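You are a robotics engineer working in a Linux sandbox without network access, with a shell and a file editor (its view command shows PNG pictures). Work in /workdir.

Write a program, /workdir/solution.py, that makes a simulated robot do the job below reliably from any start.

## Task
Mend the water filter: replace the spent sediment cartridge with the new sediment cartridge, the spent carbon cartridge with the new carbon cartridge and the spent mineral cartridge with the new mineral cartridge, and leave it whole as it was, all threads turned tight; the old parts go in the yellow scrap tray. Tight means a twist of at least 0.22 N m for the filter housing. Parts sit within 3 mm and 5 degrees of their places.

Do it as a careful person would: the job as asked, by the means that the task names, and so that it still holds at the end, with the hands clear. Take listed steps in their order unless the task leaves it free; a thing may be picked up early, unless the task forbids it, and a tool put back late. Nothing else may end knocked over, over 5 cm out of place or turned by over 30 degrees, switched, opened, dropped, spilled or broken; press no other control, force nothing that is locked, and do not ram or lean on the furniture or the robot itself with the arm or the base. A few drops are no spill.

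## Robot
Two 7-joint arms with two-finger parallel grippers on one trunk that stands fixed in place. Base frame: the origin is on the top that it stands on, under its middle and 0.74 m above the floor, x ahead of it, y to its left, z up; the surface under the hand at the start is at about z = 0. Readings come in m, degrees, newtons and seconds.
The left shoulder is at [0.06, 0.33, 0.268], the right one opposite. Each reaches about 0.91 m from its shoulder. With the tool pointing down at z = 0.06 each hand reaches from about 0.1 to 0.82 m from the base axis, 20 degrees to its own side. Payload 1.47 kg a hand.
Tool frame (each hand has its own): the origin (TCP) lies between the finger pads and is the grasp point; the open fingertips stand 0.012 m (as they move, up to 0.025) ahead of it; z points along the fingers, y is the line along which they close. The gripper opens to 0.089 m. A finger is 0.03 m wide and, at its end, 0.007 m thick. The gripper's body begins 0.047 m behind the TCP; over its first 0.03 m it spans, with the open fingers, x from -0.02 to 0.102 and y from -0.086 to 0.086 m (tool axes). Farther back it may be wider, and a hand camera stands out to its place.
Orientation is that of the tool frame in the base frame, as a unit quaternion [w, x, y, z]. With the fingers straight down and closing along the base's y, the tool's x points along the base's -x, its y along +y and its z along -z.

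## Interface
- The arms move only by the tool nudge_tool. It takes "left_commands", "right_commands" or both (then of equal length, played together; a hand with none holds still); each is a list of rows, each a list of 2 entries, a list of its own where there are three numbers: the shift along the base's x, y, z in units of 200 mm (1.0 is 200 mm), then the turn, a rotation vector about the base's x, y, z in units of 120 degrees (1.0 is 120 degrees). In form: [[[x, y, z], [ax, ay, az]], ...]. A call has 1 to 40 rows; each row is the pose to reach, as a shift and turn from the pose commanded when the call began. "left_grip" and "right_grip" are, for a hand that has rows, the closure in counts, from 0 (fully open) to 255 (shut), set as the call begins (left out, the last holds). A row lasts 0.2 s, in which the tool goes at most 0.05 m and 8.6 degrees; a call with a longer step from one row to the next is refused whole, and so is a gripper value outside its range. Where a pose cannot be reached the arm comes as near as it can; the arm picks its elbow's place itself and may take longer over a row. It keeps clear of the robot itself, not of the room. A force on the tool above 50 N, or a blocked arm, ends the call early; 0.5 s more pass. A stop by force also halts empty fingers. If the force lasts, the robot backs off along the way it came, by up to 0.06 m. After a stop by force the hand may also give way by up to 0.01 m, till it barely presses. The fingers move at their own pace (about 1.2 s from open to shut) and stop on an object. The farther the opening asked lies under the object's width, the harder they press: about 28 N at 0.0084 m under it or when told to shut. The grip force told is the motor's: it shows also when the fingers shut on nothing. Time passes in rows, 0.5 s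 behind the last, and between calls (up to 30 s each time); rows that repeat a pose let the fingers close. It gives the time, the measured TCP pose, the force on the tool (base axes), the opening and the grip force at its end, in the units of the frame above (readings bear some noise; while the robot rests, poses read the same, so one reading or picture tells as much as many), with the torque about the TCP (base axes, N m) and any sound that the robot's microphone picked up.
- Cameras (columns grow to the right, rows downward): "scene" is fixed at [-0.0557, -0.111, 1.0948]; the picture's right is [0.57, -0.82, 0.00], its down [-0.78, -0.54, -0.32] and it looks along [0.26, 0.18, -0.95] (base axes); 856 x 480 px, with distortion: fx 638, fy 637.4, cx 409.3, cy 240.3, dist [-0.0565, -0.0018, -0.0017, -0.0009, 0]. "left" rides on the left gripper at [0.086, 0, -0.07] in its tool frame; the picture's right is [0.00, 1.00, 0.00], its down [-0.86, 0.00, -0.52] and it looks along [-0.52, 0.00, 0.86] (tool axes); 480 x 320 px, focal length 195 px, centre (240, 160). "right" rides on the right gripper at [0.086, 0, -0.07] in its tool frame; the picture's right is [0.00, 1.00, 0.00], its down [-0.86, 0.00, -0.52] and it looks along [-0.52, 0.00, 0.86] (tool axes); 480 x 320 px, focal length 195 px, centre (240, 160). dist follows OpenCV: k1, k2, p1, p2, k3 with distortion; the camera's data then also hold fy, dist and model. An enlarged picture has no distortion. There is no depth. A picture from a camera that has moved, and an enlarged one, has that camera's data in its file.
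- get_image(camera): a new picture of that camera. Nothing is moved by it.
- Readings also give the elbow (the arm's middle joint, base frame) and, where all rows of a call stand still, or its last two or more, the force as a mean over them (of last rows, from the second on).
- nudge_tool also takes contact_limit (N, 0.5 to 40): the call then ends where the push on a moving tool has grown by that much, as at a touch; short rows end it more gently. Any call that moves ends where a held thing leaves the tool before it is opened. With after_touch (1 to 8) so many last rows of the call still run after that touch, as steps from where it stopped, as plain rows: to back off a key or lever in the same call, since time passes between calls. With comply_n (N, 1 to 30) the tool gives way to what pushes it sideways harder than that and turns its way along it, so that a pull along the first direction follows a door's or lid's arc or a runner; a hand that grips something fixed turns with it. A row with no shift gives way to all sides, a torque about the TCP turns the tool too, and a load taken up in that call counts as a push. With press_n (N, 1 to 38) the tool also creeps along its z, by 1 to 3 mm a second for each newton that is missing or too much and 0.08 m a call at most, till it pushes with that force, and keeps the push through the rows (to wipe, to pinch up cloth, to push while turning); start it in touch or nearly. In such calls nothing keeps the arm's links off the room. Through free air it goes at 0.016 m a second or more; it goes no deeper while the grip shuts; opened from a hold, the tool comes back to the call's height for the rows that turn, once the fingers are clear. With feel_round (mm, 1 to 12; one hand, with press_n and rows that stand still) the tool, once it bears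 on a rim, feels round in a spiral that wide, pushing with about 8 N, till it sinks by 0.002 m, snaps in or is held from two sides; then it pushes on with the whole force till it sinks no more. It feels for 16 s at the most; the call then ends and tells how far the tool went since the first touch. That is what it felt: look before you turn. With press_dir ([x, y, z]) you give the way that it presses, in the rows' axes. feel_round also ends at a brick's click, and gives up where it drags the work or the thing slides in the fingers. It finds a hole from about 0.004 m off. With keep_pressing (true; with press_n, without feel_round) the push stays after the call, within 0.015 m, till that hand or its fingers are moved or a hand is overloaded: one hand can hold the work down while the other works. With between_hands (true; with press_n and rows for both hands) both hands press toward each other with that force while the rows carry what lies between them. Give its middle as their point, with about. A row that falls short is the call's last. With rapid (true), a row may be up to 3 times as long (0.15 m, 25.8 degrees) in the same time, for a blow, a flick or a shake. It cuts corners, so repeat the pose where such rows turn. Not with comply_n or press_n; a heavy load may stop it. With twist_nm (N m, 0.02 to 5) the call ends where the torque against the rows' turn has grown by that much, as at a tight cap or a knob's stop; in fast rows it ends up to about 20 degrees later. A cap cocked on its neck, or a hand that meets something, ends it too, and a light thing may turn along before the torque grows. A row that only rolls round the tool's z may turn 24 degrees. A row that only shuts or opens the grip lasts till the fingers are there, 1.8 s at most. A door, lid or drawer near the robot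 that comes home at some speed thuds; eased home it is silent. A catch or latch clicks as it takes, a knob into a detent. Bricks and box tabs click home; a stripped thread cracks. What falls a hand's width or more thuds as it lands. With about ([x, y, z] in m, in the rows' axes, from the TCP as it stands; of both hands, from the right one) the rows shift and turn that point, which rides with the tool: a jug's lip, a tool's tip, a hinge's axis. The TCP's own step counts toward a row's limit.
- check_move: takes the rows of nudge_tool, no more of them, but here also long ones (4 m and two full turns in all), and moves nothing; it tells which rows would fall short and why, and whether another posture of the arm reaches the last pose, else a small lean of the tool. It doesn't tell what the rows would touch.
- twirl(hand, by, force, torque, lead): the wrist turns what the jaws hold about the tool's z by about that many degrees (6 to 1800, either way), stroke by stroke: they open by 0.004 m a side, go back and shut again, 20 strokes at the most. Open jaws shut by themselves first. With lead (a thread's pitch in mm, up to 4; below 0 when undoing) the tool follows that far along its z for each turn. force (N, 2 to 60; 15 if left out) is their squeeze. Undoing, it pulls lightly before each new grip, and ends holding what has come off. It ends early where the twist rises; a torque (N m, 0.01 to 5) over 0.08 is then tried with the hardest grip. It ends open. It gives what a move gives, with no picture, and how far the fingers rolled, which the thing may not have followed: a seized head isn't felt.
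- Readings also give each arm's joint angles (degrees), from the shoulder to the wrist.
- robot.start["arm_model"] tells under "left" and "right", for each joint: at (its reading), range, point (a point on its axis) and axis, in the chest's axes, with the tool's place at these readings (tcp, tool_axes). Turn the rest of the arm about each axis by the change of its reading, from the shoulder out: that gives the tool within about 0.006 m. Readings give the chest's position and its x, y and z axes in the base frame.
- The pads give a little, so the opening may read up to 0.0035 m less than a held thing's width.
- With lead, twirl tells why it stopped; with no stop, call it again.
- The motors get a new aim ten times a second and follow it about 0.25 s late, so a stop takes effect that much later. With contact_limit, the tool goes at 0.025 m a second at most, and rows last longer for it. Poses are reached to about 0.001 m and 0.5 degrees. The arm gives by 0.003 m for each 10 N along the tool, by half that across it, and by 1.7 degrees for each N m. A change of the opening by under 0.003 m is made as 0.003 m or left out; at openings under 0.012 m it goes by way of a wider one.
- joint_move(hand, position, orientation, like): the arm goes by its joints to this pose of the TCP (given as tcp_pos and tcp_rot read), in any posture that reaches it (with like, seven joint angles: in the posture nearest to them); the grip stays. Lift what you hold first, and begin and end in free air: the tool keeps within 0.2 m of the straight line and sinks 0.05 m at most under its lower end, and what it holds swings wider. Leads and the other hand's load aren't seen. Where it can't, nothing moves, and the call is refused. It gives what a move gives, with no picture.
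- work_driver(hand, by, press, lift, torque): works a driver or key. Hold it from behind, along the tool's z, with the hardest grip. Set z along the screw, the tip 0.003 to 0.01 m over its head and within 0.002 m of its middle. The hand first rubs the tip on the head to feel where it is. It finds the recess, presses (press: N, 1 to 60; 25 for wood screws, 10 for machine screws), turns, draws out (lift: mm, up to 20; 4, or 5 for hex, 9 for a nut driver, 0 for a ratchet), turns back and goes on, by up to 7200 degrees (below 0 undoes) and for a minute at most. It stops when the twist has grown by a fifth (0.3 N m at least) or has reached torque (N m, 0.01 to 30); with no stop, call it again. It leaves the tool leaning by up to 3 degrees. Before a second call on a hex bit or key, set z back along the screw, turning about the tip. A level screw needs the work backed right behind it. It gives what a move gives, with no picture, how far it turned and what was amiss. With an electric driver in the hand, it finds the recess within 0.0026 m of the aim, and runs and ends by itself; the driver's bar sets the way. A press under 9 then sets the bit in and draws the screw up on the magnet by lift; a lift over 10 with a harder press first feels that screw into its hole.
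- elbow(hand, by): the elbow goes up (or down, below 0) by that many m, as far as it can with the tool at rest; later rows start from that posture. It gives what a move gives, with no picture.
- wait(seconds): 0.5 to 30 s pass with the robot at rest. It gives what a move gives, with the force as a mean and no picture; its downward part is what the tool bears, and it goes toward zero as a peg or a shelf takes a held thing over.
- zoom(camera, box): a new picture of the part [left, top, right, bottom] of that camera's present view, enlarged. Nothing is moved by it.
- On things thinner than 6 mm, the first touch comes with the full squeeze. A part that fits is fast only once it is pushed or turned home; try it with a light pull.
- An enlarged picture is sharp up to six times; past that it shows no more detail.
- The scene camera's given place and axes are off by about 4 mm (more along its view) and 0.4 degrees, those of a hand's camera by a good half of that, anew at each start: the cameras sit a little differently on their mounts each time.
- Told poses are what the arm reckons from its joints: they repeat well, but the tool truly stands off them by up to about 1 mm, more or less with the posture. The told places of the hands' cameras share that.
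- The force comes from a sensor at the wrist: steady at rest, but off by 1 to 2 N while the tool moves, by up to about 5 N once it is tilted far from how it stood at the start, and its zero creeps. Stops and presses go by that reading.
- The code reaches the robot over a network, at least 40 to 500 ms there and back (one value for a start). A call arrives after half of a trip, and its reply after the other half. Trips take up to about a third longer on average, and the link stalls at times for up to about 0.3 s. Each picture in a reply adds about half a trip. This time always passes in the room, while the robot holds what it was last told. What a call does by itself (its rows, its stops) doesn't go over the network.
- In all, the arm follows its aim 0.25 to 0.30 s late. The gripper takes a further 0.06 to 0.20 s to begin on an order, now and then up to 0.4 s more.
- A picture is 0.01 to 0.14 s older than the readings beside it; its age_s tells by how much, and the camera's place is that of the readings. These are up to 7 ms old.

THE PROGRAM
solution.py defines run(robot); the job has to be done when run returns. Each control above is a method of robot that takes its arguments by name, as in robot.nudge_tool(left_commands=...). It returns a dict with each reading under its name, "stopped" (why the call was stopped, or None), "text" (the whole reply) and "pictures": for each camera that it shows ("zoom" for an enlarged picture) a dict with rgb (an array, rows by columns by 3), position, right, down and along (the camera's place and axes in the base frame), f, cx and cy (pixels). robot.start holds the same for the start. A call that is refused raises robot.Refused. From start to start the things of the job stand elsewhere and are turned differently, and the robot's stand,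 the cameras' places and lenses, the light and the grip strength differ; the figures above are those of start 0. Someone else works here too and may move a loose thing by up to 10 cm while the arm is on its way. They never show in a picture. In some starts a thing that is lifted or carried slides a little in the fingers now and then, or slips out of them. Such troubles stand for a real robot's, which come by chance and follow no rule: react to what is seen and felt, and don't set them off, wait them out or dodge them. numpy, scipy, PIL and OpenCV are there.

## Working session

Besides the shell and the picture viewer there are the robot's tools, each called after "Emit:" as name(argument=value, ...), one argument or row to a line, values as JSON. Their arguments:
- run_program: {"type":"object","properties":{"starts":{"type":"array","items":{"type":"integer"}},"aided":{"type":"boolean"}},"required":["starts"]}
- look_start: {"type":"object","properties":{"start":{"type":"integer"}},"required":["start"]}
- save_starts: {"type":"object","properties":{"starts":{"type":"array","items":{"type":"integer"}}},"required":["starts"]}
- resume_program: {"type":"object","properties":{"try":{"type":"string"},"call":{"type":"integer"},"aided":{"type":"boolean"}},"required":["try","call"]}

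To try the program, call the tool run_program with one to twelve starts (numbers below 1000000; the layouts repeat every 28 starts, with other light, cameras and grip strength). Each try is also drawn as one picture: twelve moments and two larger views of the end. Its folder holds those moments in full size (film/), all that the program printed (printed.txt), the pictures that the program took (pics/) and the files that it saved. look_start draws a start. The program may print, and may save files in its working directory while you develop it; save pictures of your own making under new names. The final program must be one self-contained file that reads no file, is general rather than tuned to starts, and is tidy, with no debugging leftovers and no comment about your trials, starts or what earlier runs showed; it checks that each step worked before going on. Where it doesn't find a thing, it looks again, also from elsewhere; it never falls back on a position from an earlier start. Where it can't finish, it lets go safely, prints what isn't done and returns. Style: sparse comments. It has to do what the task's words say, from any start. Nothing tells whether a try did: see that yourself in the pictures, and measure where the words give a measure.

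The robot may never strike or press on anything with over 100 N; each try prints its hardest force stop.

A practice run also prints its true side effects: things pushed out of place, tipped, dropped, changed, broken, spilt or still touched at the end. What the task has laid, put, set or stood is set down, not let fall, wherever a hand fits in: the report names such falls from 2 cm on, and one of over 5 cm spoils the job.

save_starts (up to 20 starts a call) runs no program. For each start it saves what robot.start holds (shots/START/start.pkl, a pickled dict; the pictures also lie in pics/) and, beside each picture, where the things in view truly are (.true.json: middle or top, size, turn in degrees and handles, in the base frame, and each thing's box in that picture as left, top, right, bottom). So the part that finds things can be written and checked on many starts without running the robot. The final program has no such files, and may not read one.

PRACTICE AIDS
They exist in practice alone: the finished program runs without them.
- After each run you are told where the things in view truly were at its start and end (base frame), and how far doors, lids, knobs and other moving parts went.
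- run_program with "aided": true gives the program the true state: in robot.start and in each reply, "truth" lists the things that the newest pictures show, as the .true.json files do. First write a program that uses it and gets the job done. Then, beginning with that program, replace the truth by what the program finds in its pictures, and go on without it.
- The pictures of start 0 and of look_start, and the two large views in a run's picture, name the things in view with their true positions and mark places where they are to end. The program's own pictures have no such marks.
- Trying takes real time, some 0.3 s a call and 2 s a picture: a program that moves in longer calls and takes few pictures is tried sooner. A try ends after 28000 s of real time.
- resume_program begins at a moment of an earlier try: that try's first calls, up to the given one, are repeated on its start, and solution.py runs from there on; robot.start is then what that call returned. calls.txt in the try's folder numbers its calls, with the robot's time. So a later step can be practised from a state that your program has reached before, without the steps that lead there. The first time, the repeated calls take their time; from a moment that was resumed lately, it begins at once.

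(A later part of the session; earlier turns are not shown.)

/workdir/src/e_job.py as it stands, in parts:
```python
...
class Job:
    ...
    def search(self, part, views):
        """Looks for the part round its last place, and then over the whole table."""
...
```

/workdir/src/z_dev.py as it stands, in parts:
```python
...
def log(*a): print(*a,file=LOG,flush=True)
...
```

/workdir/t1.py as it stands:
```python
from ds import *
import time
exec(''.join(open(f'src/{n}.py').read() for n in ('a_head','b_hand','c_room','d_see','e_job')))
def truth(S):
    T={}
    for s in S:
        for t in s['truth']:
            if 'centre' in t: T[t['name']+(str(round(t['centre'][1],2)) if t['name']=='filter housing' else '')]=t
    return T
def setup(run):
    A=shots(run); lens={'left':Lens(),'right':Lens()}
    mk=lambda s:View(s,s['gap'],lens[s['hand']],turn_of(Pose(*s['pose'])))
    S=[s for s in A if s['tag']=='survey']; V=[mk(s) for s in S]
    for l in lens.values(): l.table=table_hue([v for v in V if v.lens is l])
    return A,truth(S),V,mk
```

```bash
cd /workdir && sed -n 400,769p src/e_job.py; cat src/z_dev.py
```

```text
        raise Failed(f"no place for the {part.name}")

    def looks_free(self, view, goal):
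        if goal.kind == "seat" or abs(self.hand.pose.pitch) > 25.0 or goal.axis is not None:
            return True
        if goal.kind == "tray":
            return not self.follow_tray([view])
        if cover_votes([view], Grid.round(goal.xy, 0.035, 0.005).at(0.0))[0].mean() > 0.6:
            return True
        self.blocked.append(goal.xy)
        return False

    def follow_tray(self, views):
        """Whether the views show the tray in a new place; what is in it goes along."""
        middle, angle = find_tray(views, Grid.round(self.tray[0], 0.28, 0.005))
        (bare, yellow), (old_bare, old_yellow) = tray_cover(views, middle, angle), tray_cover(views, *self.tray)
        if yellow < max(0.25, old_yellow + 0.02) or bare > old_bare - 0.03:
            return False
        angle = self.tray[1] + wrap(2 * (angle - self.tray[1])) / 2
        for part in filter(self.scrapped, self.spent):
            a, b = self.in_tray_axes(part.xy)
            part.xy = middle + a * heading(angle) + b * heading(angle + 90.0)
        self.tray = middle, angle
        return True

    def set_down(self, hand, part, place, goal, first_top):
        """Lowers the part until it bears; an early touch counts only if it has slid that far in the fingers."""
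        def bears():
            self.check_hold(hand, part)
            early = hand.pose.pos[2] - place.pos[2]
            if early < (0.004 if goal.kind == "seat" else 0.02):
                return True
            return abs(first_top - top_height(hand.look(HELD_BOX), hand.pose, part.shape) - early) < 0.004

        below = raised(place, -0.008 if goal.kind == "seat" else -0.018)
        hand.move(raised(hand.pose, -0.03))
        self.check_hold(hand, part)
        hand.feel_down(below, 4.0)
        if goal.kind != "seat":
            if bears():
                return True
            self.blocked.append(goal.xy)
            return False
        self.check_hold(hand, part)
        if hand.pose.pos[2] > place.pos[2] + 0.002:
            hand.move(below, contact_limit=13.0)
        if bears():
            return True
        hand.play([hand.pose] * 5, press_n=10.0, feel_round=5.0, press_dir=[0.0, 0.0, -1.0])
        hand.pose = hand.measured()
        return bears()

    def release(self, hand, part, goal, sure):
        part.xy, part.foot, part.axis = goal.xy, goal.foot, goal.axis
        hand.grip(part.wide)
        self.held = None
        hand.move(at_height(hand.pose, part.top + LOOK_DROP))
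        if not sure:
            raise Lost(part)
        self.spot(hand, part)
        if goal.kind == "seat" and dist(part.xy, goal.xy) > 0.005:
            raise Lost(part)
        part.seated = goal.kind == "seat"

    def make_room(self, part):
        """Where no hand can take a part: opens the fingers less, moves a neighbour away, or shoves it into the open."""
        if part.axis is None and not part.cramped:
            part.cramped = True
            return
        for other in sorted(self.parts, key=lambda o: dist(o.xy, part.xy)):
            loose = other is not part and other.axis is None and other.foot == 0.0
            near = beside(other.xy, part.post()) < 0.085
            if loose and near and self.plan(other, self.table_goals(other, other.xy, other.shape.radius)):
                return self.carry(other, list, other.xy)
        if part.axis is None or not self.shove(part):
            raise Failed(f"no way to take the {part.name}")
        raise Lost(part)

    def shoves(self, part):
        """Score, hand, first and last pose of the pushes, from behind or on its back, that give a lying part room."""
        radius, body = part.shape.radius, spine(part.xy, part.axis)
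        for turn, (behind, far) in product(range(0, 360, 90), ((True, 0.1), (True, 0.05), (False, 0.05))):
            way = heading(angle_of(part.axis) + turn)
            back = 0.02 + (radius if turn % 180 else part.shape.height / 2) if behind else 0.01
            tip = np.append(part.xy - back * way, part.top - (1.4 * radius if behind else 0.006))
            moved = way * (far - 0.008 if behind else far / 2)
            room = [self.free_room(body + share * moved, part).min() for share in np.linspace(0.0, 1.0, 5)]
            tried = any(dist(tip, t) < 0.012 and way @ w > 0.9 for t, w in self.shoved)
            if tried or min(room[1:]) < min(room[0], radius) - 0.005:
                continue
            gain = min(room[-1], 0.1) + 0.1 * any(any(self.grasps(hand, part, part.xy + moved)) for hand in self.hands)
            for hand, spin, pitch in product(self.hands, range(0, 360, 15 if behind else 180), (-25, 0, 20, 40, 55)):
                p = pose(*tip, hand.usable_yaw(tip, angle_of(way) + spin), pitch)
                start = tip - turn_of(p).apply([0.0, 0.0, 0.025])
                path = [p._replace(pos=start + [*(gone * way), 0.0]) for gone in (0.0, far / 2, far)]
                score = min(self.rate(hand, part, q, part.foot, 0.0) for q in path)
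                if score > -np.inf:
                    yield score + gain + 0.04 * behind, hand, path[0], path[-1], (tip, way)

    def shove(self, part):
        for _, hand, start, end, push in sorted(self.shoves(part), key=lambda option: -option[0])[:20]:
            self.use(hand)
            if self.reachable(hand, start, part.foot) and hand.travel(at_height(start, HOVER)):
                self.shoved.append(push)
                hand.grip(0.0)
                if hand.feel_down(start, 4.0) > 0.001:
                    hand.move(raised(hand.pose, -0.0015))
                hand.move(at_height(end, hand.pose.pos[2]), contact_limit=14.0)
                hand.move(at_height(hand.pose, HOVER))
                return True
        return False

    # ------------------------------------------------------------ threads

    @staticmethod
    def stroke(hand):
        return sorted(hand.aim(hand.pose.pos, 0.0, twist).yaw for twist in (55.0, 305.0))

    def unscrew(self, hand, housing):
        i = self.housings.index(housing)
        if self.spent[i].stands_on(self.seats[i]):
            self.seats[i] = self.spent[i].xy = housing.xy
        low, high = self.stroke(hand)
        for count in range(1, 8):
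            hand.roll(low, 0.068)
            unloaded = hand.read("wrist_force")[2]
            hand.roll(high, 0.0)
            self.check_hold(hand, housing)
            if count * (high - low) > THREAD_TURN:
                rest = hand.pose
                hand.play([raised(rest, 0.005)] * 2)
                self.check_hold(hand, housing)
                if hand.measured().pos[2] > rest.pos[2] + 0.003 and hand.read("wrist_force")[2] > unloaded - 3.5:
                    housing.threaded = False
                    return
                hand.play([rest])
        raise Failed(f"the {housing.name} does not come off")

    def hand_for(self, seat):
        def effort(hand):
            return hand.strain(hand.aim(seat, THREAD_Z, 180.0)) + 0.02 * hand.radius(seat) - 0.003 * (hand is self.hand)

        self.use(min(self.hands, key=effort))
        return self.hand

    def screw(self, housing, seat):
        hand = self.hand_for(seat)
        grasp = hand.aim(seat, THREAD_Z + THREAD_RISE / 2, 180.0 + 125.0 * hand.side)
        if not self.reach_round(hand, housing, grasp):
            return
        low, high = self.stroke(hand)
        force, torque = hand.read("wrist_force"), hand.read("ft_torque")[2]
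        turned, twist, limit = 0.0, 0.0, 2 * THREAD_TURN
        housing.threaded = True
        for _ in range(60):
            if hand.pose.yaw < low + 25.0:
                hand.roll(high, 0.068)
            start = hand.pose.yaw
            if turned < 30.0:
                hand.roll(start - 45.0, 0.0, step=8.0, twist_nm=0.3)
            elif turned < THREAD_TURN - 10.0 and twist < 0.15:
                hand.roll(max(low, start - THREAD_TURN + turned), 0.0, twist_nm=0.3)
            else:
                # The filter stands loose on the table, so the hand gives way to side forces while it tightens.
                give = np.clip(0.00015 * (hand.read("wrist_force") - force) * [1.0, 1.0, 0.0], -0.0015, 0.0015)
                hand.roll(start - np.clip((TIGHT + 0.07 - twist) / 0.025, 1.5, 15.0), 0.0, step=4.0, shift=give)
            self.check_hold(hand, housing)
            turned, twist = turned + start - hand.pose.yaw, hand.read("ft_torque")[2] - torque
            if twist > 0.15:
                limit = min(limit, turned + (6.0 if twist > SNUG else 25.0))
            if twist > TIGHT or turned > limit:
                break
        housing.foot = DECK
        hand.grip(housing.wide)
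        hand.move(at_height(hand.pose, housing.top + LOOK_DROP))
        self.spot(hand, housing)
        housing.tight = twist > SNUG and dist(housing.xy, seat) < 0.006 and turned > 0.5 * THREAD_TURN

    # ------------------------------------------------------------ finding things again

    def go_over(self, xy, z, twist):
        """Brings the better placed hand as near over the place as it comes with ease; False if it does not."""
        hand = min(self.hands, key=lambda h: h.radius(xy) - 0.5 * min(h.side_room, 0.3) - 0.05 * (h is self.hand))
        self.use(hand)
        for least in (0.3, 0.38, 0.46):
            over = hand.column + np.clip(hand.radius(xy), least, 0.52) * heading(hand.bearing(xy))
            goal = hand.aim(np.maximum(over, (0.14, self.wall + 0.17)), z, twist)
            if hand.strain(goal) < np.inf and hand.travel(goal):
                return True
        return False

    def views_over(self, xy):
        views = []
        if self.go_over(xy, 0.33, 80.0):
            for twist in (80.0, 180.0, 280.0):
                self.hand.roll(self.hand.aim(self.hand.pose.pos, 0.0, twist).yaw, FULL_GAP)
                views.append(self.hand.look())
        return views

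    def study(self, part, xy, foot, axis):
        """Looks at a lying part from beyond both of its ends; its place, level and axis, or None if it is none."""
        shape = part.shape
        centre, views = np.append(xy, foot + shape.radius), []
        for sign in (1.0, -1.0):
            if self.go_over(xy + sign * 0.12 * heading(angle_of(axis)), TALLEST + 0.02, 180.0):
                hand = self.hand
                twist = hand.side * (angle_of(xy - hand.pose.pos[:2]) - hand.bearing(hand.pose.pos)) % 360.0
                hand.roll(hand.aim(hand.pose.pos, 0.0, np.clip(twist, 35.0, 325.0)).yaw, FULL_GAP)
                u, v = np.clip(hand.look().project(centre)[0], (90, 60), (390, 260)).astype(int).tolist()
                views.append(hand.look([u - 90, v - 60, u + 90, v + 60]))
        if not views:
            return None
        score, centre, axis = fit_lying(views, self.views, centre, axis, shape, part.colour)
        if score < (0.4 if shape is HOUSING else 0.35):
            return None
        xy, foot = centre[:2], centre[2] - shape.radius
        if abs(axis[2]) < 0.12 and foot < self.level(xy) + 0.007:
            foot, axis = self.level(xy), lying_axes([angle_of(axis)])[0]
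        return xy, foot, axis

    def covered(self, part):
        return part.shape is CARTRIDGE and any(h.stands_on(part.xy) and not h.missing for h in self.housings)

    def candidates(self, views, near, part):
        """Score, place, level and axis of whatever in the views could be this part, best first."""
        shape, found = part.shape, []
        twins = [o for o in self.parts if o is not part and o.shape is shape and not o.missing]

        def consider(score, xy, foot, axis):
            apart = all(beside(xy, o.post()) > 0.0 or foot > o.top - 0.01 for o in twins)
            if apart and self.clutter_gap(xy)[0] > -0.02:
                found.append((score, xy, foot, axis))

        for level in (0.0, DECK + THREAD_RISE * (shape is HOUSING), DECK + COLLAR):
            for score, xy, colour in find_upright(views, Grid.round(near, 0.26, 0.002), shape, level):
                if score > 0.6 and (self.level(xy) == DECK) == (level > 0.0):
                    consider(score - unlike(colour, part), xy, max(level, self.level(xy)), None)
        for under in (o for o in self.housings if o.threaded and dist(o.xy, near) < 0.26):
            for score, xy, colour in find_upright(views, Grid.round(under.xy, 0.07, 0.002), shape, under.top):
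                if score > 0.7 and dist(xy, under.xy) < 0.03:
                    consider(score - unlike(colour, part), xy, under.top, None)
        if all(score < 0.95 for score, *_ in found):
            places, posts = Grid.round(near, 0.26, 0.004).xy.reshape(-1, 2), self.posts(part)
            places = np.array([[*xy, self.level(xy)] for xy in places[self.clutter_gap(places) > -0.015]])
            for score, centre, axis in find_lying(views, self.views, places, shape, part.colour):
                core = centre + np.outer(np.linspace(-0.025, 0.025, 5), axis)
                if clearance(core, posts) > shape.radius - 0.015:
                    consider(1.8 * score, centre[:2], centre[2] - shape.radius, axis)
            if shape is HOUSING:
                score, centre, axis = find_hanging(views, self.views, self.seats[self.housings.index(part)])
                if score > 0.36:
                    consider(1.8 * score, centre[:2], centre[2] - shape.radius, axis)
        return sorted((c for c in found if c[0] > 0.4), key=lambda c: -c[0])

    def search(self, part, views):
        """Looks for the part round its last place, and then over the whole table."""
        others = mixes((0.2, 0.42), np.arange(self.wall + 0.2, 0.55, 0.22))
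        for i, near in enumerate([part.xy, *sorted(others, key=lambda xy: dist(xy, part.xy))]):
            views = self.views_over(near) if i else views
            for _, xy, foot, axis in self.candidates(views, near, part)[:3] if views else []:
                place = (xy, foot, axis) if axis is None or foot > 0.1 else self.study(part, xy, foot, axis)
                if place:
                    (part.xy, part.foot, part.axis), part.missing = place, False
                    return
        if part not in self.spent:
            raise Failed(f"cannot find the {part.name}")

    def move_seats(self, caps, least):
        """Lines the seats, and what stands on them, up with the caps if that moves one by more than least."""
        if len(caps) < 2:
            return
        step, first = np.polyfit(list(caps), list(caps.values()), 1)
        seats = [first + i * step for i in range(len(STAGES))]
        if abs(np.linalg.norm(step) - SEAT_SPACING) < 0.005 and max(map(dist, seats, self.seats)) > least:
            for part, xy in [(p, new) for p in self.parts for old, new in zip(self.seats, seats) if p.stands_on(old)]:
                part.xy = xy
            self.seats = seats
            self.map_filter()

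    def follow_filter(self, views):
        capped = [i for i, housing in enumerate(self.housings) if housing.threaded]
        found = find_upright(views, Grid.round(self.seats[1], 0.26, 0.002), HOUSING, DECK)[:len(capped)]
        row = self.seats[2] - self.seats[0]
        caps = sorted((xy for score, xy, _ in found if score > 0.6), key=lambda xy: xy @ row)
        if len(caps) == len(capped):
            self.move_seats(dict(zip(capped, caps)), 0.007)

    def measure_filter(self):
        caps = {}
        for i, housing in enumerate(self.housings):
            if housing.threaded and self.hand_for(housing.xy).travel(self.hand.aim(housing.xy, HOVER, 180.0)):
                score, xy = fit_top(self.hand.look(TOP_BOX), housing.xy, housing.top, HOUSING)
                if score > 0.42:
                    caps[i] = xy
        self.move_seats(caps, 0.0025)

    def recover(self, lost):
        """Clears the hand, finds the part again, and checks the filter and a cartridge on its open seat."""
        hand = self.hand
        hand.play([hand.pose], gap=lost.wide)
        hand.move(at_height(hand.pose, max(HOVER, hand.pose.pos[2])), step=0.02)
        views = self.views_over(self.seats[1])
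        self.follow_filter(views)
        if not lost.threaded:
            lost.missing, lost.seated, lost.cramped, self.blocked = True, False, False, []
            more = self.views_over(lost.xy)
            if more:
                self.follow_tray(more)
            self.search(lost, views + more)
        for part in self.new:
            if views and part.seated and not self.covered(part):
                found = find_upright(views, Grid.round(part.xy, 0.05, 0.002), CARTRIDGE, DECK)
                part.seated = any(score > 0.6 and dist(xy, part.xy) < 0.007 for score, xy, _ in found)
        if lost.top < HOVER - 0.04:
            self.measure_filter()

    # ------------------------------------------------------------ the steps

    def step(self, i):
        """Does the next thing that this stage needs; False once it needs nothing."""
        housing, spent, new, seat = self.housings[i], self.spent[i], self.new[i], self.seats[i]
        closed = housing.stands_on(seat)
        if (housing.foot > 0.0 or housing.axis is not None) and not new.seated:
            self.carry(housing, list, seat)
        elif not (spent.missing or self.scrapped(spent)):
            self.carry(spent, lambda: self.tray_goals(spent), self.tray[0])
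        elif not new.seated:
            self.carry(new, lambda: [Goal("seat", seat, DECK)], seat)
        elif not closed or (housing.threaded and not housing.tight):
            self.carry(housing, lambda: [Goal("seat", seat, DECK + THREAD_RISE)], seat)
        elif not housing.tight:
            self.screw(housing, seat)
        else:
            return False
        return True

    def mend(self, i):
        for _ in range(36):
            try:
                if not self.step(i):
                    return
            except Lost as lost:
                self.recover(*lost.args)
        raise Failed(f"the {STAGES[i]} stage keeps going wrong")

    def let_go(self):
        if self.held is not None:
            self.hand.feel_down(at_height(self.hand.pose, 0.03), 4.0)
        for hand in self.hands:
            hand.grip(hand.gap + 0.02)
            hand.rest()

    def undone(self):
        if not self.parts:
            return ["no cartridge is replaced"]
        return ([f"the {p.name} is not in the tray" for p in self.spent if p.missing or not self.scrapped(p)]
                + [f"the {p.name} is not in its place" for p in self.new if not p.seated]
                + [f"the {p.name} is not tightened on a new cartridge" for p in self.housings if not p.tight])


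def run(robot):
    job = Job(robot)
    try:
        job.survey()
        for i in range(len(STAGES)):
            job.mend(i)
    except Exception as reason:
        print("Stopped:", reason)
    job.let_go()
    print("Not done: " + "; ".join(job.undone()) if job.undone() else "The filter is mended.")


# ================= DEV
import pickle, traceback, time
LOG=open('log.txt','w')
def log(*a): print(*a,file=LOG,flush=True)
class Spy:
    def __init__(s,robot):
        s.r=robot; s.shots=[]; s.job=None; s.elbow=0; s.count=0; s.tag=''; s.t=0; s.drops=[]
    def __getattr__(s,k):
        if k in('nudge_tool','joint_move'): return lambda **kw: s.move(k,kw)
        if k in('get_image','zoom'): return lambda **kw: s.shot(k,kw)
        return getattr(s.r,k)
    def shot(s,k,kw):
        r=getattr(s.r,k)(**kw); p=dict(list(r['pictures'].values())[0]); h=getattr(s.job,kw['camera'])
        tag='/'.join(f.name for f in traceback.extract_stack()[-7:-3] if f.name not in('run','mend','_run','look','wrapped'))
        p.update(hand=h.name,tag=tag,pose=tuple(h.pose),gap=h.gap,truth=r.get('truth',[]),offset=h.lens.offset.copy(),table=h.lens.table,time=s.t); s.shots.append(p)
        log('  shot',len(s.shots)-1,tag); return r
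    def move(s,f,kw):
        h=kw.get('hand') or ('left' if 'left_commands' in kw else 'right')
        try: r=getattr(s.r,f)(**kw)
        except s.r.Refused as e: log('REFUSED',f,h,np.round(kw.get('position',0),3),np.round(kw.get('like',0)),e); raise
        s.elbow=min(s.elbow,r['right_elbow'][1]); s.t=r['time_s']
        extra=[l for l in r['text'].split('\n') if not l.startswith(('left','right','time_s','chest','head pan','hand'))]
        log(f"  {r['time_s']} {h[0]} n={len(kw.get(h+'_commands',[]))} p={r[h+'_tcp_pos']} F={r[h+'_wrist_force']} Tz={r[h+'_ft_torque'][2]} g={r[h+'_finger_gap']} el={r[h+'_elbow'][1]} q={np.round(r[h+'_joint angles']).astype(int)}",{k:v for k,v in kw.items() if 'comm' not in k and f=='nudge_tool'} or '',r['stopped'] or '',' | '.join(extra)[:200])
        if r['stopped'] and ('left the tool' in r['stopped'] or 'blocked' in r['stopped']): print('EVENT',r['time_s'],h,'slip' if 'left the tool' in r['stopped'] else 'blocked',end='; ')
        return hook(s,f,h,kw,r)
def hook(s,f,h,kw,r): return r
def show(v):
    if isinstance(v,Part): return f'<{v.name} {np.round(v.xy,4)} {v.foot:.3f} {None if v.axis is None else v.axis.round(2)}>'
    if isinstance(v,Hand): return v.name
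    if isinstance(v,(tuple,list)): return '('+','.join(show(x) for x in v[:4])+')'
    if isinstance(v,np.ndarray): return str(v.round(4))
    if isinstance(v,(float,np.floating)): return f'{v:.4f}'
    return type(v).__name__ if isinstance(v,(View,Grid,Job)) or callable(v) else str(v)
def trace(owner,name):
    f=owner[name] if isinstance(owner,dict) else getattr(owner,name)
    def wrapped(*a,**k):
        t=time.process_time()
        try: out=f(*a,**k)
        except Exception as e: log(name.upper(),show(a[1:]),'raised',repr(e)[:60]); raise
        log(name.upper(),show(a[1:]),'->',show(out),f'{time.process_time()-t:.1f}s')
        if name=='fit_hold' and out!=a[3]: print('EVENT hold',np.round(out,3).tolist(),end='; ')
        return out
    owner.__setitem__(name,wrapped) if isinstance(owner,dict) else setattr(owner,name,wrapped)
for n in 'plan spot looks_free set_down release unscrew screw candidates search recover calibrate follow_filter move_seats study make_room shove follow_tray'.split(): trace(Job,n)
for n in 'fit_top top_height find_tray find_seats fit_hold'.split(): trace(globals(),n)
trace(Hand,'feel_down')
_det=Hand.detour
def det(s,g,h):
    v=_det(s,g,h)
    if v: log('DETOUR',show(v))
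    return v
Hand.detour=det
_run=run; _init=Job.__init__
def run(robot):
    spy=Spy(robot)
    def init(self,r): spy.job=self; _init(self,r)
    Job.__init__=init
    try: _run(spy)
    except Exception: print(traceback.format_exc()[-900:])
    finally:
        print('elbow',spy.elbow,'time',spy.t); pickle.dump(spy.shots,open('shots.pkl','wb'))
```

```bash
cd /workdir && cat t40.py && python3 t40.py 027_start197:44,56,68,80,92,104; ls runs | tail -15
```

```text
from t9 import *
import sys
ims=[];lab=[]
for spec in sys.argv[1:]:
    r,ks=spec.split(':'); S=shots('runs/'+r)
    for k in ks.split(','): ims.append(S[int(k)]['rgb']); lab.append(r[-3:]+':'+k)
sheet(ims,'pics/a.png',4,360,lab)
026_start168
026_start169
026_start170
027_start180
027_start181
027_start184
027_start197
027_start198
027_start199
027_start200
027_start201
027_start202
027_start203
027_start204
027_start205
```

```bash
cd /workdir && cat t38.py; cat ev.sh; sed -n 280,370p runs/027_start197/log.txt | cut -c1-200
```

```text
from t32 import *
import t32
def job_for(run):
    S=[s for s in shots(run) if s['tag'].startswith('survey')][:8]; allS=shots(run)
    lens={'left':Lens(),'right':Lens()}
    for h in lens: lens[h].offset=[s for s in allS if s['hand']==h][-1]['offset']
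    V=[View(s,s['gap'],lens[s['hand']],turn_of(Pose(*s['pose']))) for s in S]
    for l in lens.values(): l.table=table_hue([v for v in V if v.lens is l])
    j=Job(R()); j.look_round=lambda h,st: j.views.extend(V if h is j.left and st is STATIONS else [])
    for h in j.hands: h.move=lambda *a,**k:True; h.rest=lambda:None
    j.views_over=lambda xy:[]; j.calibrate=lambda *a:True
    j.survey(); return j
if __name__=='__main__':
  J={}; seen=[]
  for run,k,c,S in cases(sys.argv[1]):
    t=c['truth']
    if not t or abs(t['tilt']-90)>10 or t['centre'][2]<0 or any(dist(t['centre'],s)<0.006 for s in seen): continue
    seen.append(t['centre'])
    if run not in J:
        try: J[run]=job_for(run)
        except Exception as e: print(run,repr(e)); continue
    j=J[run]; part=load(j,c); j.map_filter(); j.barred=[]; j.shoved=[]
    part.xy=np.array(t['centre'][:2]); part.foot=j.level(part.xy); part.axis=lying_axes([t['yaw']+90])[0]; part.missing=False
    if any(any(j.grasps(h,part,part.xy)) for h in j.hands): continue
    t0=time.time(); O=sorted(j.shoves(part),key=lambda o:-o[0])
    print(run[5:],k,part.name[:12],part.xy,part.axis.round(1),len(O),f'{time.time()-t0:.0f}s',*[f'{o[0]:.2f} {o[1].name} tip {o[4][0].round(3)} way {o[4][1].round(1)} far {dist(o[2].pos,o[3].pos):.2f} p{o[2].pitch}' for o in O[:1]])
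#!/bin/bash
# ev.sh run from to
grep -n "^[A-Z]\|left the tool" runs/$1/log.txt | grep -v "FIT_TOP\|TOP_H\|CALIB\|FIND_\|FOLLOW.*\(None\|False\)\|LOOKS.*True\|RECOVER\|SEARCH\|PLAN.*None 0\|:SPOT.*None 0\|RELEASE\|MAKE_R" | sed -E 's/<<run_path>[^>]*>//; s/\(0.02[0-9]+,0.1[0-9]+,0.01[0-9]+,\([0-9.,]+\)\),?//; s/(PLAN \(<[^>]*>).*(\) -> )/\1\2/; s/\(View,View,View\),//; s/([0-9]\.[0-9]{3})[0-9]/\1/g; s/\.000([,)])/\1/g; s/ +/ /g; s/ cartridge//; s/ [0-9.]+s$//' | awk -F: -v a=${2:-0} -v b=${3:-99999} '$1>=a && $1<=b' | cut -c1-${4:-200}
SET_DOWN (left,<new carbon cartridge [0.318  0.3382] 0.000 None>,([0.2187 0.1305 0.114 ],128.4997,0.0000),(seat,[0.2187 0.1305],0.0300,0.0000)) -> True 0.0s
  395.2 l n=1 p=[0.2187, 0.131, 0.1139] F=[0.1, -0.1, -0.1] Tz=0.0 g=0.0644 el=0.423 q=[ 49 -35   2 168   2  47  -2] {'left_grip': 69}  
  397.1 l n=5 p=[0.2182, 0.1309, 0.2083] F=[-0.3, -0.3, -0.1] Tz=0.0 g=0.0644 el=0.455 q=[ 49 -45   2 157   2  68  -2]   
  shot 41 release/spot
FIT_TOP ([0.2187 0.1305],0.1300,(0.0215,0.1000,0.0160,(0.0212,0.0070))) -> (0.8613,[0.2194 0.1305]) 0.0s
SPOT (left,<new carbon cartridge [0.2194 0.1305] 0.030 None>) -> None 0.0s
RELEASE (left,<new carbon cartridge [0.2194 0.1305] 0.030 None>,(seat,[0.2187 0.1305],0.0300,0.0000),True) -> None 0.0s
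PLAN (<carbon housing [0.3585 0.082 ] 0.000 None>,((seat,[0.2187 0.1305],0.0360,0.0000))) -> (left,([0.3585 0.082  0.112 ],140.2693,0.0000),(0.0000,0.1120,0.0000)) 0.2s
  400.3 l n=3 p=[0.2181, 0.1311, 0.2306] F=[-0.2, -0.3, -0.4] Tz=0.0 g=0.0644 el=0.4571 q=[ 49 -45   2 154   2  72  -2]   
  402.1 l n=0 p=[0.3587, 0.0824, 0.2299] F=[-0.1, -0.4, -0.3] Tz=0.01 g=0.0644 el=0.3489 q=[ 41 -16  -1 133   0  63   0]   
  403.6 l n=3 p=[0.3586, 0.0824, 0.2] F=[-0.1, -0.3, -0.2] Tz=0.01 g=0.0796 el=0.343 q=[ 41 -14  -1 136   0  58   0] {'left_grip': 26}  
  shot 42 carry/reach_round/spot
FIT_TOP ([0.3585 0.082 ],0.1220,(0.0290,0.1220,0.0100,(0.0285))) -> (0.6750,[0.3582 0.0819]) 0.0s
SPOT (left,<carbon housing [0.3582 0.0819] 0.000 None>) -> None 0.0s
  405.6 l n=4 p=[0.3581, 0.0817, 0.1617] F=[0.0, 0.0, -0.3] Tz=0.01 g=0.0796 el=0.332 q=[ 41 -11  -1 140   0  51   0]   
  408.5 l n=4 p=[0.3586, 0.0818, 0.1117] F=[-0.3, 0.0, 0.1] Tz=0.0 g=0.0796 el=0.313 q=[ 40  -5  -1 144   0  41   0] {'contact_limit': 5.0}  
FEEL_DOWN (([0.3582 0.0819 0.112 ],140.2693,0.0000),5.0000) -> 0.0000 0.0s
  410.7 l n=1 p=[0.3584, 0.0818, 0.1121] F=[-0.1, -0.2, 0.2] Tz=0.0 g=0.0576 el=0.313 q=[ 40  -5  -1 144   0  41   0] {'left_grip': 255}  
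  shot 43 step/carry
TOP_HEIGHT (([0.3582 0.0819 0.112 ],140.2693,0.0000),(0.0290,0.1220,0.0100,(0.0285))) -> 0.0110 0.0s
  414.2 l n=11 p=[0.3584, 0.0822, 0.3119] F=[0.1, -0.5, -1.1] Tz=0.01 g=0.0576 el=0.354 q=[ 39 -18   0 121   0  77   0]   
  415.9 l n=0 p=[0.2184, 0.1307, 0.3122] F=[-0.1, 0.3, -1.1] Tz=0.0 g=0.0576 el=0.4589 q=[ 50 -45   1 140   1  85  -1]   
  shot 44 step/carry
FIT_HOLD (([0.2187 0.1305 0.312 ],128.4997,0.0000),(0.0290,0.1220,0.0100,(0.0285)),(0.0000,0.1120,0.0000)) -> (-18.0000,0.1420,-0.0120) 0.5s
  418.2 l n=3 p=[0.2182, 0.1308, 0.3321] F=[-0.1, -0.2, -1.1] Tz=0.0 g=0.0576 el=0.456 q=[ 50 -44   1 136   1  88  -1]   
  420.5 l n=0 p=[0.367, 0.0702, 0.3421] F=[-0.3, 0.0, -0.8] Tz=-0.01 g=0.0576 el=0.292 q=[ 44   1  -1  96  -4 101 -12]   
  shot 45 step/carry
LOOKS_FREE (View,(table,[0.36 0.08],0.0000,0.0147)) -> True 0.0s
  422.3 l n=3 p=[0.3671, 0.0702, 0.3122] F=[-0.2, 0.0, -0.8] Tz=-0.01 g=0.0576 el=0.2941 q=[ 43   0  -1 101  -4  96 -12]   
  430.7 l n=8 p=[0.3669, 0.0702, 0.1241] F=[0.0, -0.3, -0.9] Tz=-0.01 g=0.0576 el=0.266 q=[ 42   9   0 123  -4  66 -10] {'contact_limit': 4.0}  
FEEL_DOWN (([0.3669 0.0702 0.124 ],125.1944,-18.0000),4.0000) -> 0.0000 0.0s
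SET_DOWN (left,<carbon housing [0.3582 0.0819] 0.000 None>,([0.3669 0.0702 0.142 ],125.1944,-18.0000),(table,[0.36 0.08],0.0000,0.0147)) -> True 0.0s
  432.1 l n=1 p=[0.3669, 0.0702, 0.1243] F=[-0.1, -0.1, 0.1] Tz=0.0 g=0.0796 el=0.266 q=[ 42   9   0 123  -4  66 -10] {'left_grip': 26}  
  433.9 l n=5 p=[0.3668, 0.0698, 0.2009] F=[-0.2, -0.1, -0.1] Tz=-0.02 g=0.0796 el=0.2851 q=[ 42   3   1 116  -4  78 -11]   
RELEASE (left,<carbon housing [0.36 0.08] 0.000 None>,(table,[0.36 0.08],0.0000,0.0147),False) raised Lost(<<run_path>.Part object at 0x7facc18bcc00>)
  435.0 l n=1 p=[0.3672, 0.07, 0.2] F=[0.0, 0.1, -0.2] Tz=0.0 g=0.0792 el=0.2841 q=[ 42   3   1 116  -4  78 -11] {'left_grip': 26}  
  436.6 l n=4 p=[0.3669, 0.0701, 0.2303] F=[0.0, 0.2, -0.1] Tz=0.0 g=0.0796 el=0.2889 q=[ 41   2   1 113  -4  83 -11]   
  439.4 l n=0 p=[0.2468, 0.0952, 0.3303] F=[-0.1, -0.2, -0.1] Tz=0.0 g=0.0792 el=0.428 q=[  52  -35    0  131    0   84 -100]   
  440.8 l n=1 p=[0.2468, 0.0952, 0.3302] F=[-0.2, -0.2, -0.1] Tz=0.0 g=0.0887 el=0.428 q=[  52  -35    0  131    0   84 -100] {'left_grip': 0}  
  shot 46 recover/views_over
  443.2 l n=6 p=[0.2473, 0.095, 0.3299] F=[-0.2, 0.0, 0.0] Tz=0.0 g=0.0887 el=0.3781 q=[ 27 -37  17 131  10  85 -11] {'left_grip': 0}  
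  shot 47 recover/views_over
  445.7 l n=6 p=[0.2468, 0.0953, 0.3298] F=[-0.3, 0.0, -0.1] Tz=-0.01 g=0.0887 el=0.3011 q=[  0 -45  34 130  23  90  74] {'left_grip': 0}  
  shot 48 recover/views_over
MOVE_SEATS ({0: array([0.22066367, 0.2325301 ]), 2: array([0.21866367, 0.0305301 ])},0.0070) -> None 0.0s
FOLLOW_FILTER ((View,View,View)) -> None 0.1s
  450.7 l n=0 p=[0.3602, 0.0801, 0.3306] F=[-0.1, 0.2, 0.2] Tz=0.0 g=0.0887 el=0.3529 q=[  39  -17    1  118    0   79 -101]   
  451.7 l n=1 p=[0.36, 0.0801, 0.3303] F=[-0.3, 0.1, 0.1] Tz=0.01 g=0.0887 el=0.3529 q=[  39  -17    1  118    0   79 -100] {'left_grip': 0}  
  shot 49 recover/views_over
  454.2 l n=6 p=[0.3601, 0.0799, 0.3297] F=[-0.1, -0.2, 0.1] Tz=0.01 g=0.0887 el=0.3361 q=[ 25 -18  13 118   4  80  -3] {'left_grip': 0}  
  shot 50 recover/views_over
  456.6 l n=6 p=[0.3602, 0.0805, 0.3303] F=[-0.3, -0.4, 0.2] Tz=0.0 g=0.0887 el=0.318 q=[ 10 -19  24 118   8  80  92] {'left_grip': 0}  
  shot 51 recover/views_over
FIND_TRAY (Grid) -> ([ 0.2918 -0.2124],11.4271) 0.1s
FOLLOW_TRAY ((View,View,View)) -> False 0.1s
CANDIDATES ((View,View,View,View),[0.36 0.08],<carbon housing [0.36 0.08] 0.000 None>) -> ((1.1894,[0.352 0.094],0.0000,None)) 0.4s
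SEARCH (<carbon housing [0.352 0.094] 0.000 None>,(View,View,View,View)) -> None 0.4s
  460.4 l n=0 p=[0.2186, 0.2314, 0.2296] F=[0.0, -0.2, -0.2] Tz=0.01 g=0.0887 el=0.4591 q=[ 32 -64   0 161   0  82   0]   
  shot 52 recover/measure_filter
FIT_TOP ([0.2193 0.2313],0.1520,(0.0290,0.1220,0.0100,(0.0285))) -> (0.6645,[0.2191 0.2309]) 0.0s
  462.8 l n=0 p=[0.2177, 0.0314, 0.2304] F=[-0.2, -0.2, -0.2] Tz=0.01 g=0.0887 el=0.401 q=[ 62 -26   0 141   0  65   0]   
  shot 53 recover/measure_filter
FIT_TOP ([0.218 0.032],0.1520,(0.0290,0.1220,0.0100,(0.0285))) -> (0.6496,[0.2195 0.0313]) 0.0s
MOVE_SEATS ({0: array([0.21909319, 0.23086066]), 2: array([0.21947477, 0.0312839 ])},0.0025) -> None 0.0s
RECOVER (<carbon housing [0.352 0.094] 0.000 None>) -> None 0.8s
PLAN (<carbon housing [0.352 0.094] 0.000 None>,((seat,[0.2187 0.1305],0.0360,0.0000))) -> (left,([0.352 0.094 0.112],141.0542,0.0000),(0.0000,0.1120,0.0000)) 0.2s
  467.0 l n=0 p=[0.3516, 0.0935, 0.2297] F=[0.0, 0.0, -0.2] Tz=0.0 g=0.0887 el=0.356 q=[ 38 -18   1 135   0  63   0]   
  469.2 l n=3 p=[0.3523, 0.0941, 0.1997] F=[0.0, 0.0, 0.1] Tz=0.01 g=0.0799 el=0.349 q=[ 38 -16   1 139   0  58   0] {'left_grip': 26}  
  shot 54 carry/reach_round/spot
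FIT_TOP ([0.352 0.094],0.1220,(0.0290,0.1220,0.0100,(0.0285))) -> (0.6810,[0.3518 0.0937]) 0.0s
SPOT (left,<carbon housing [0.3518 0.0937] 0.000 None>) -> None 0.0s
  471.2 l n=4 p=[0.3515, 0.0936, 0.162] F=[0.2, -0.3, -0.3] Tz=0.0 g=0.0799 el=0.339 q=[ 38 -13   1 142   0  51   0]   
  474.1 l n=4 p=[0.3519, 0.0934, 0.1124] F=[0.0, -0.3, -0.1] Tz=0.0 g=0.0799 el=0.3202 q=[ 38  -7   1 146   0  41   0] {'contact_limit': 5.0}  
FEEL_DOWN (([0.3518 0.0937 0.112 ],141.0542,0.0000),5.0000) -> 0.0000 0.0s
  476.3 l n=1 p=[0.3518, 0.0933, 0.1126] F=[-0.1, -0.1, 0.0] Tz=0.01 g=0.0572 el=0.3202 q=[ 38  -7   1 146   0  41   0] {'left_grip': 255}  
  shot 55 step/carry
TOP_HEIGHT (([0.3518 0.0937 0.112 ],141.0542,0.0000),(0.0290,0.1220,0.0100,(0.0285))) -> 0.0113 0.0s
  479.8 l n=11 p=[0.3514, 0.094, 0.3119] F=[-0.2, 0.0, -1.0] Tz=0.0 g=0.0572 el=0.36 q=[ 37 -20   2 124   1  77  -1]   
  481.4 l n=0 p=[0.2184, 0.1308, 0.3124] F=[0.0, 0.2, -1.0] Tz=0.01 g=0.0572 el=0.46 q=[ 50 -45   1 140   1  85  -1]   
  shot 56 step/carry
FIT_HOLD (([0.2187 0.1305 0.312 ],128.4997,0.0000),(0.0290,0.1220,0.0100,(0.0285)),(0.0000,0.1120,0.0000)) -> (-15.0000,0.1520,-0.0120) 0.6s
  483.9 l n=3 p=[0.2184, 0.1309, 0.332] F=[0.1, -0.1, -1.3] Tz=0.0 g=0.0572 el=0.4571 q=[ 50 -44   1 137   1  88  -1]   
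  485.9 l n=0 p=[0.3697, 0.0728, 0.3524] F=[-0.3, -0.2, -1.1] Tz=-0.01 g=0.0572 el=0.3001 q=[ 40  -1   0  96   0 100   0]   
  shot 57 step/carry
LOOKS_FREE (View,(table,[0.36 0.08],0.0000,0.0147)) -> True 0.0s
  487.7 l n=3 p=[0.3691, 0.0725, 0.3216] F=[0.0, -0.3, -0.9] Tz=-0.01 g=0.0572 el=0.3022 q=[ 40  -2   0 102   0  95   0]   
  496.1 l n=8 p=[0.3692, 0.0728, 0.1342] F=[0.2, -0.1, -0.9] Tz=0.01 g=0.0572 el=0.2781 q=[ 39   6   1 124   0  65   0] {'contact_limit': 4.0}  
FEEL_DOWN (([0.3692 0.0723 0.134 ],140.1944,-15.0000),4.0000) -> 0.0000 0.0s
SET_DOWN (left,<carbon housing [0.3518 0.0937] 0.000 None>,([0.3692 0.0723 0.152 ],140.1944,-15.0000),(table,[0.36 0.08],0.0000,0.0147)) -> True 0.0s
  497.5 l n=1 p=[0.3693, 0.0728, 0.1338] F=[0.1, -0.3, -0.2] Tz=0.0 g=0.0796 el=0.2781 q=[ 39   6   1 124   0  65   0] {'left_grip': 26}  
  499.1 l n=4 p=[0.3691, 0.0725, 0.2001] F=[-0.2, -0.3, 0.0] Tz=-0.01 g=0.0796 el=0.2931 q=[ 38   1   2 119   0  76   0]   
```

View /workdir/pics/a.png

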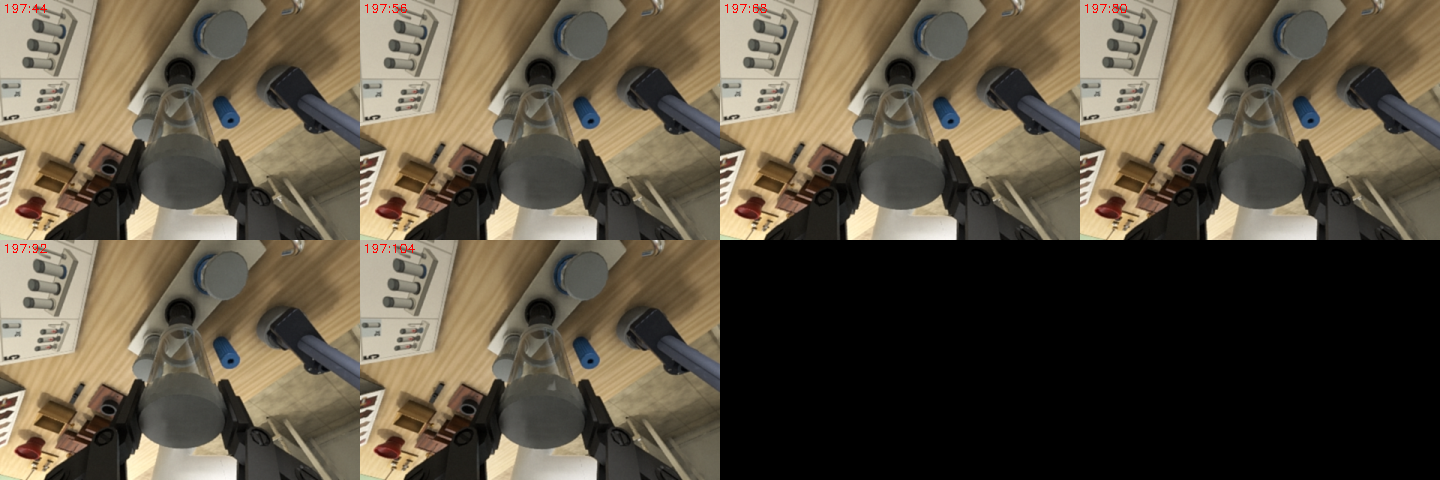

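```bash
cd /workdir && cat t9.py | head -60; grep -H -B1 "^FIT_HOLD" runs/02*/log.txt | grep -v "^--" | awk 'NR%2==1{s=$0;next}{print s, $0}' | grep -v "(0.0000,0.1120,0.0000)) -> (0.0000,0.1120,0.0000)" | python3 -c "
import sys,re
n=0
for l in sys.stdin:
    m=re.search(r'runs/(\S+)/log.txt-\s+shot (\d+).*,\(([-0-9.,]+)\)\) -> \(([-0-9.,]+)\)',l)
    if m and m.group(3)!=m.group(4): print(*m.groups())
"
```

```text
from t1 import *
import sys
def mk2(s):
    l=Lens(); l.offset=s['offset']; l.table=s['table']; return View(s,s['gap'],l,turn_of(Pose(*s['pose'])))
if __name__=='__main__':
  ims=[];lab=[]
  for run in ('runs/017_start13','runs/017_start18'):
    for i,s in enumerate(shots(run)):
        if s['tag'].endswith('reach_round/spot') or 'calib' in s['tag']:
            p=Pose(*s['pose']); c=[t for t in s['truth'] if 'centre' in t and ('cartridge' in t['name'] or 'housing' in t['name'])]
            t=min(c,key=lambda t:dist(t['centre'][:2],p.pos[:2])-0.05*t['centre'][2]); sh=HOUSING if 'hous' in t['name'] else CARTRIDGE
            v=mk2(s); xy=np.array(t['centre'][:2]); z=t['centre'][2]+sh.height/2
            sc,e=fit_top(v,xy,z,sh); u=-heading(p.yaw); d=(e-xy)*1000
            print(run[-2:],s['hand'][0],t['name'][:9],round(d@u,1),round(d@[-u[1],u[0]],1),end=' | ')
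            if sh is CARTRIDGE and run.endswith('13'):
                g=Grid.round(xy,0.03,0.00025); im=v.sample(v.rgb,g.at(z))[0].copy()
                for r in sh.rings: cv2.circle(im,(120,120),int(r/0.00025),(255,0,0),1)
                ims.append(im); lab.append(f'{d.round(1)}')
    print()
  sheet(ims,'pics/a.png',4,None,lab)
021_start108 49 0.0000,0.0840,0.0000 0.0000,0.1100,0.0020
021_start114 57 0.0000,0.0840,0.0000 -30.0000,0.1240,-0.0200
022_start122 153 -67.6655,0.0800,-0.0090 -88.6655,0.0720,-0.0150
022_start123 113 65.0000,0.0800,0.0090 56.0000,0.0860,0.0130
022_start127 36 -90.0000,0.0500,-0.0090 -84.0000,0.0780,-0.0130
022_start127 39 -84.0000,0.0780,-0.0130 -123.0000,0.1120,-0.0070
022_start129 173 65.0000,0.0800,0.0090 56.0000,0.0880,0.0110
022_start130 32 88.5377,0.0800,0.0090 49.5377,0.1140,0.0230
024_start133 143 0.0000,0.1120,0.0000 -21.0000,0.1520,-0.0200
024_start133 153 0.0000,0.1120,0.0000 -21.0000,0.1520,-0.0200
024_start133 163 0.0000,0.1120,0.0000 -21.0000,0.1520,-0.0180
024_start133 173 0.0000,0.1120,0.0000 -21.0000,0.1520,-0.0200
024_start140 130 0.0000,0.1120,0.0000 3.0000,0.1260,0.0100
027_start181 22 0.0000,0.0840,0.0000 0.0000,0.1060,-0.0020
027_start181 44 0.0000,0.0840,0.0000 3.0000,0.1100,0.0020
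027_start197 44 0.0000,0.1120,0.0000 -18.0000,0.1420,-0.0120
027_start197 56 0.0000,0.1120,0.0000 -15.0000,0.1520,-0.0120
027_start197 68 0.0000,0.1120,0.0000 -18.0000,0.1500,-0.0100
027_start197 80 0.0000,0.1120,0.0000 -21.0000,0.1500,-0.0200
027_start197 92 0.0000,0.1120,0.0000 -18.0000,0.1420,-0.0100
027_start197 104 0.0000,0.1120,0.0000 -15.0000,0.1480,-0.0080
```

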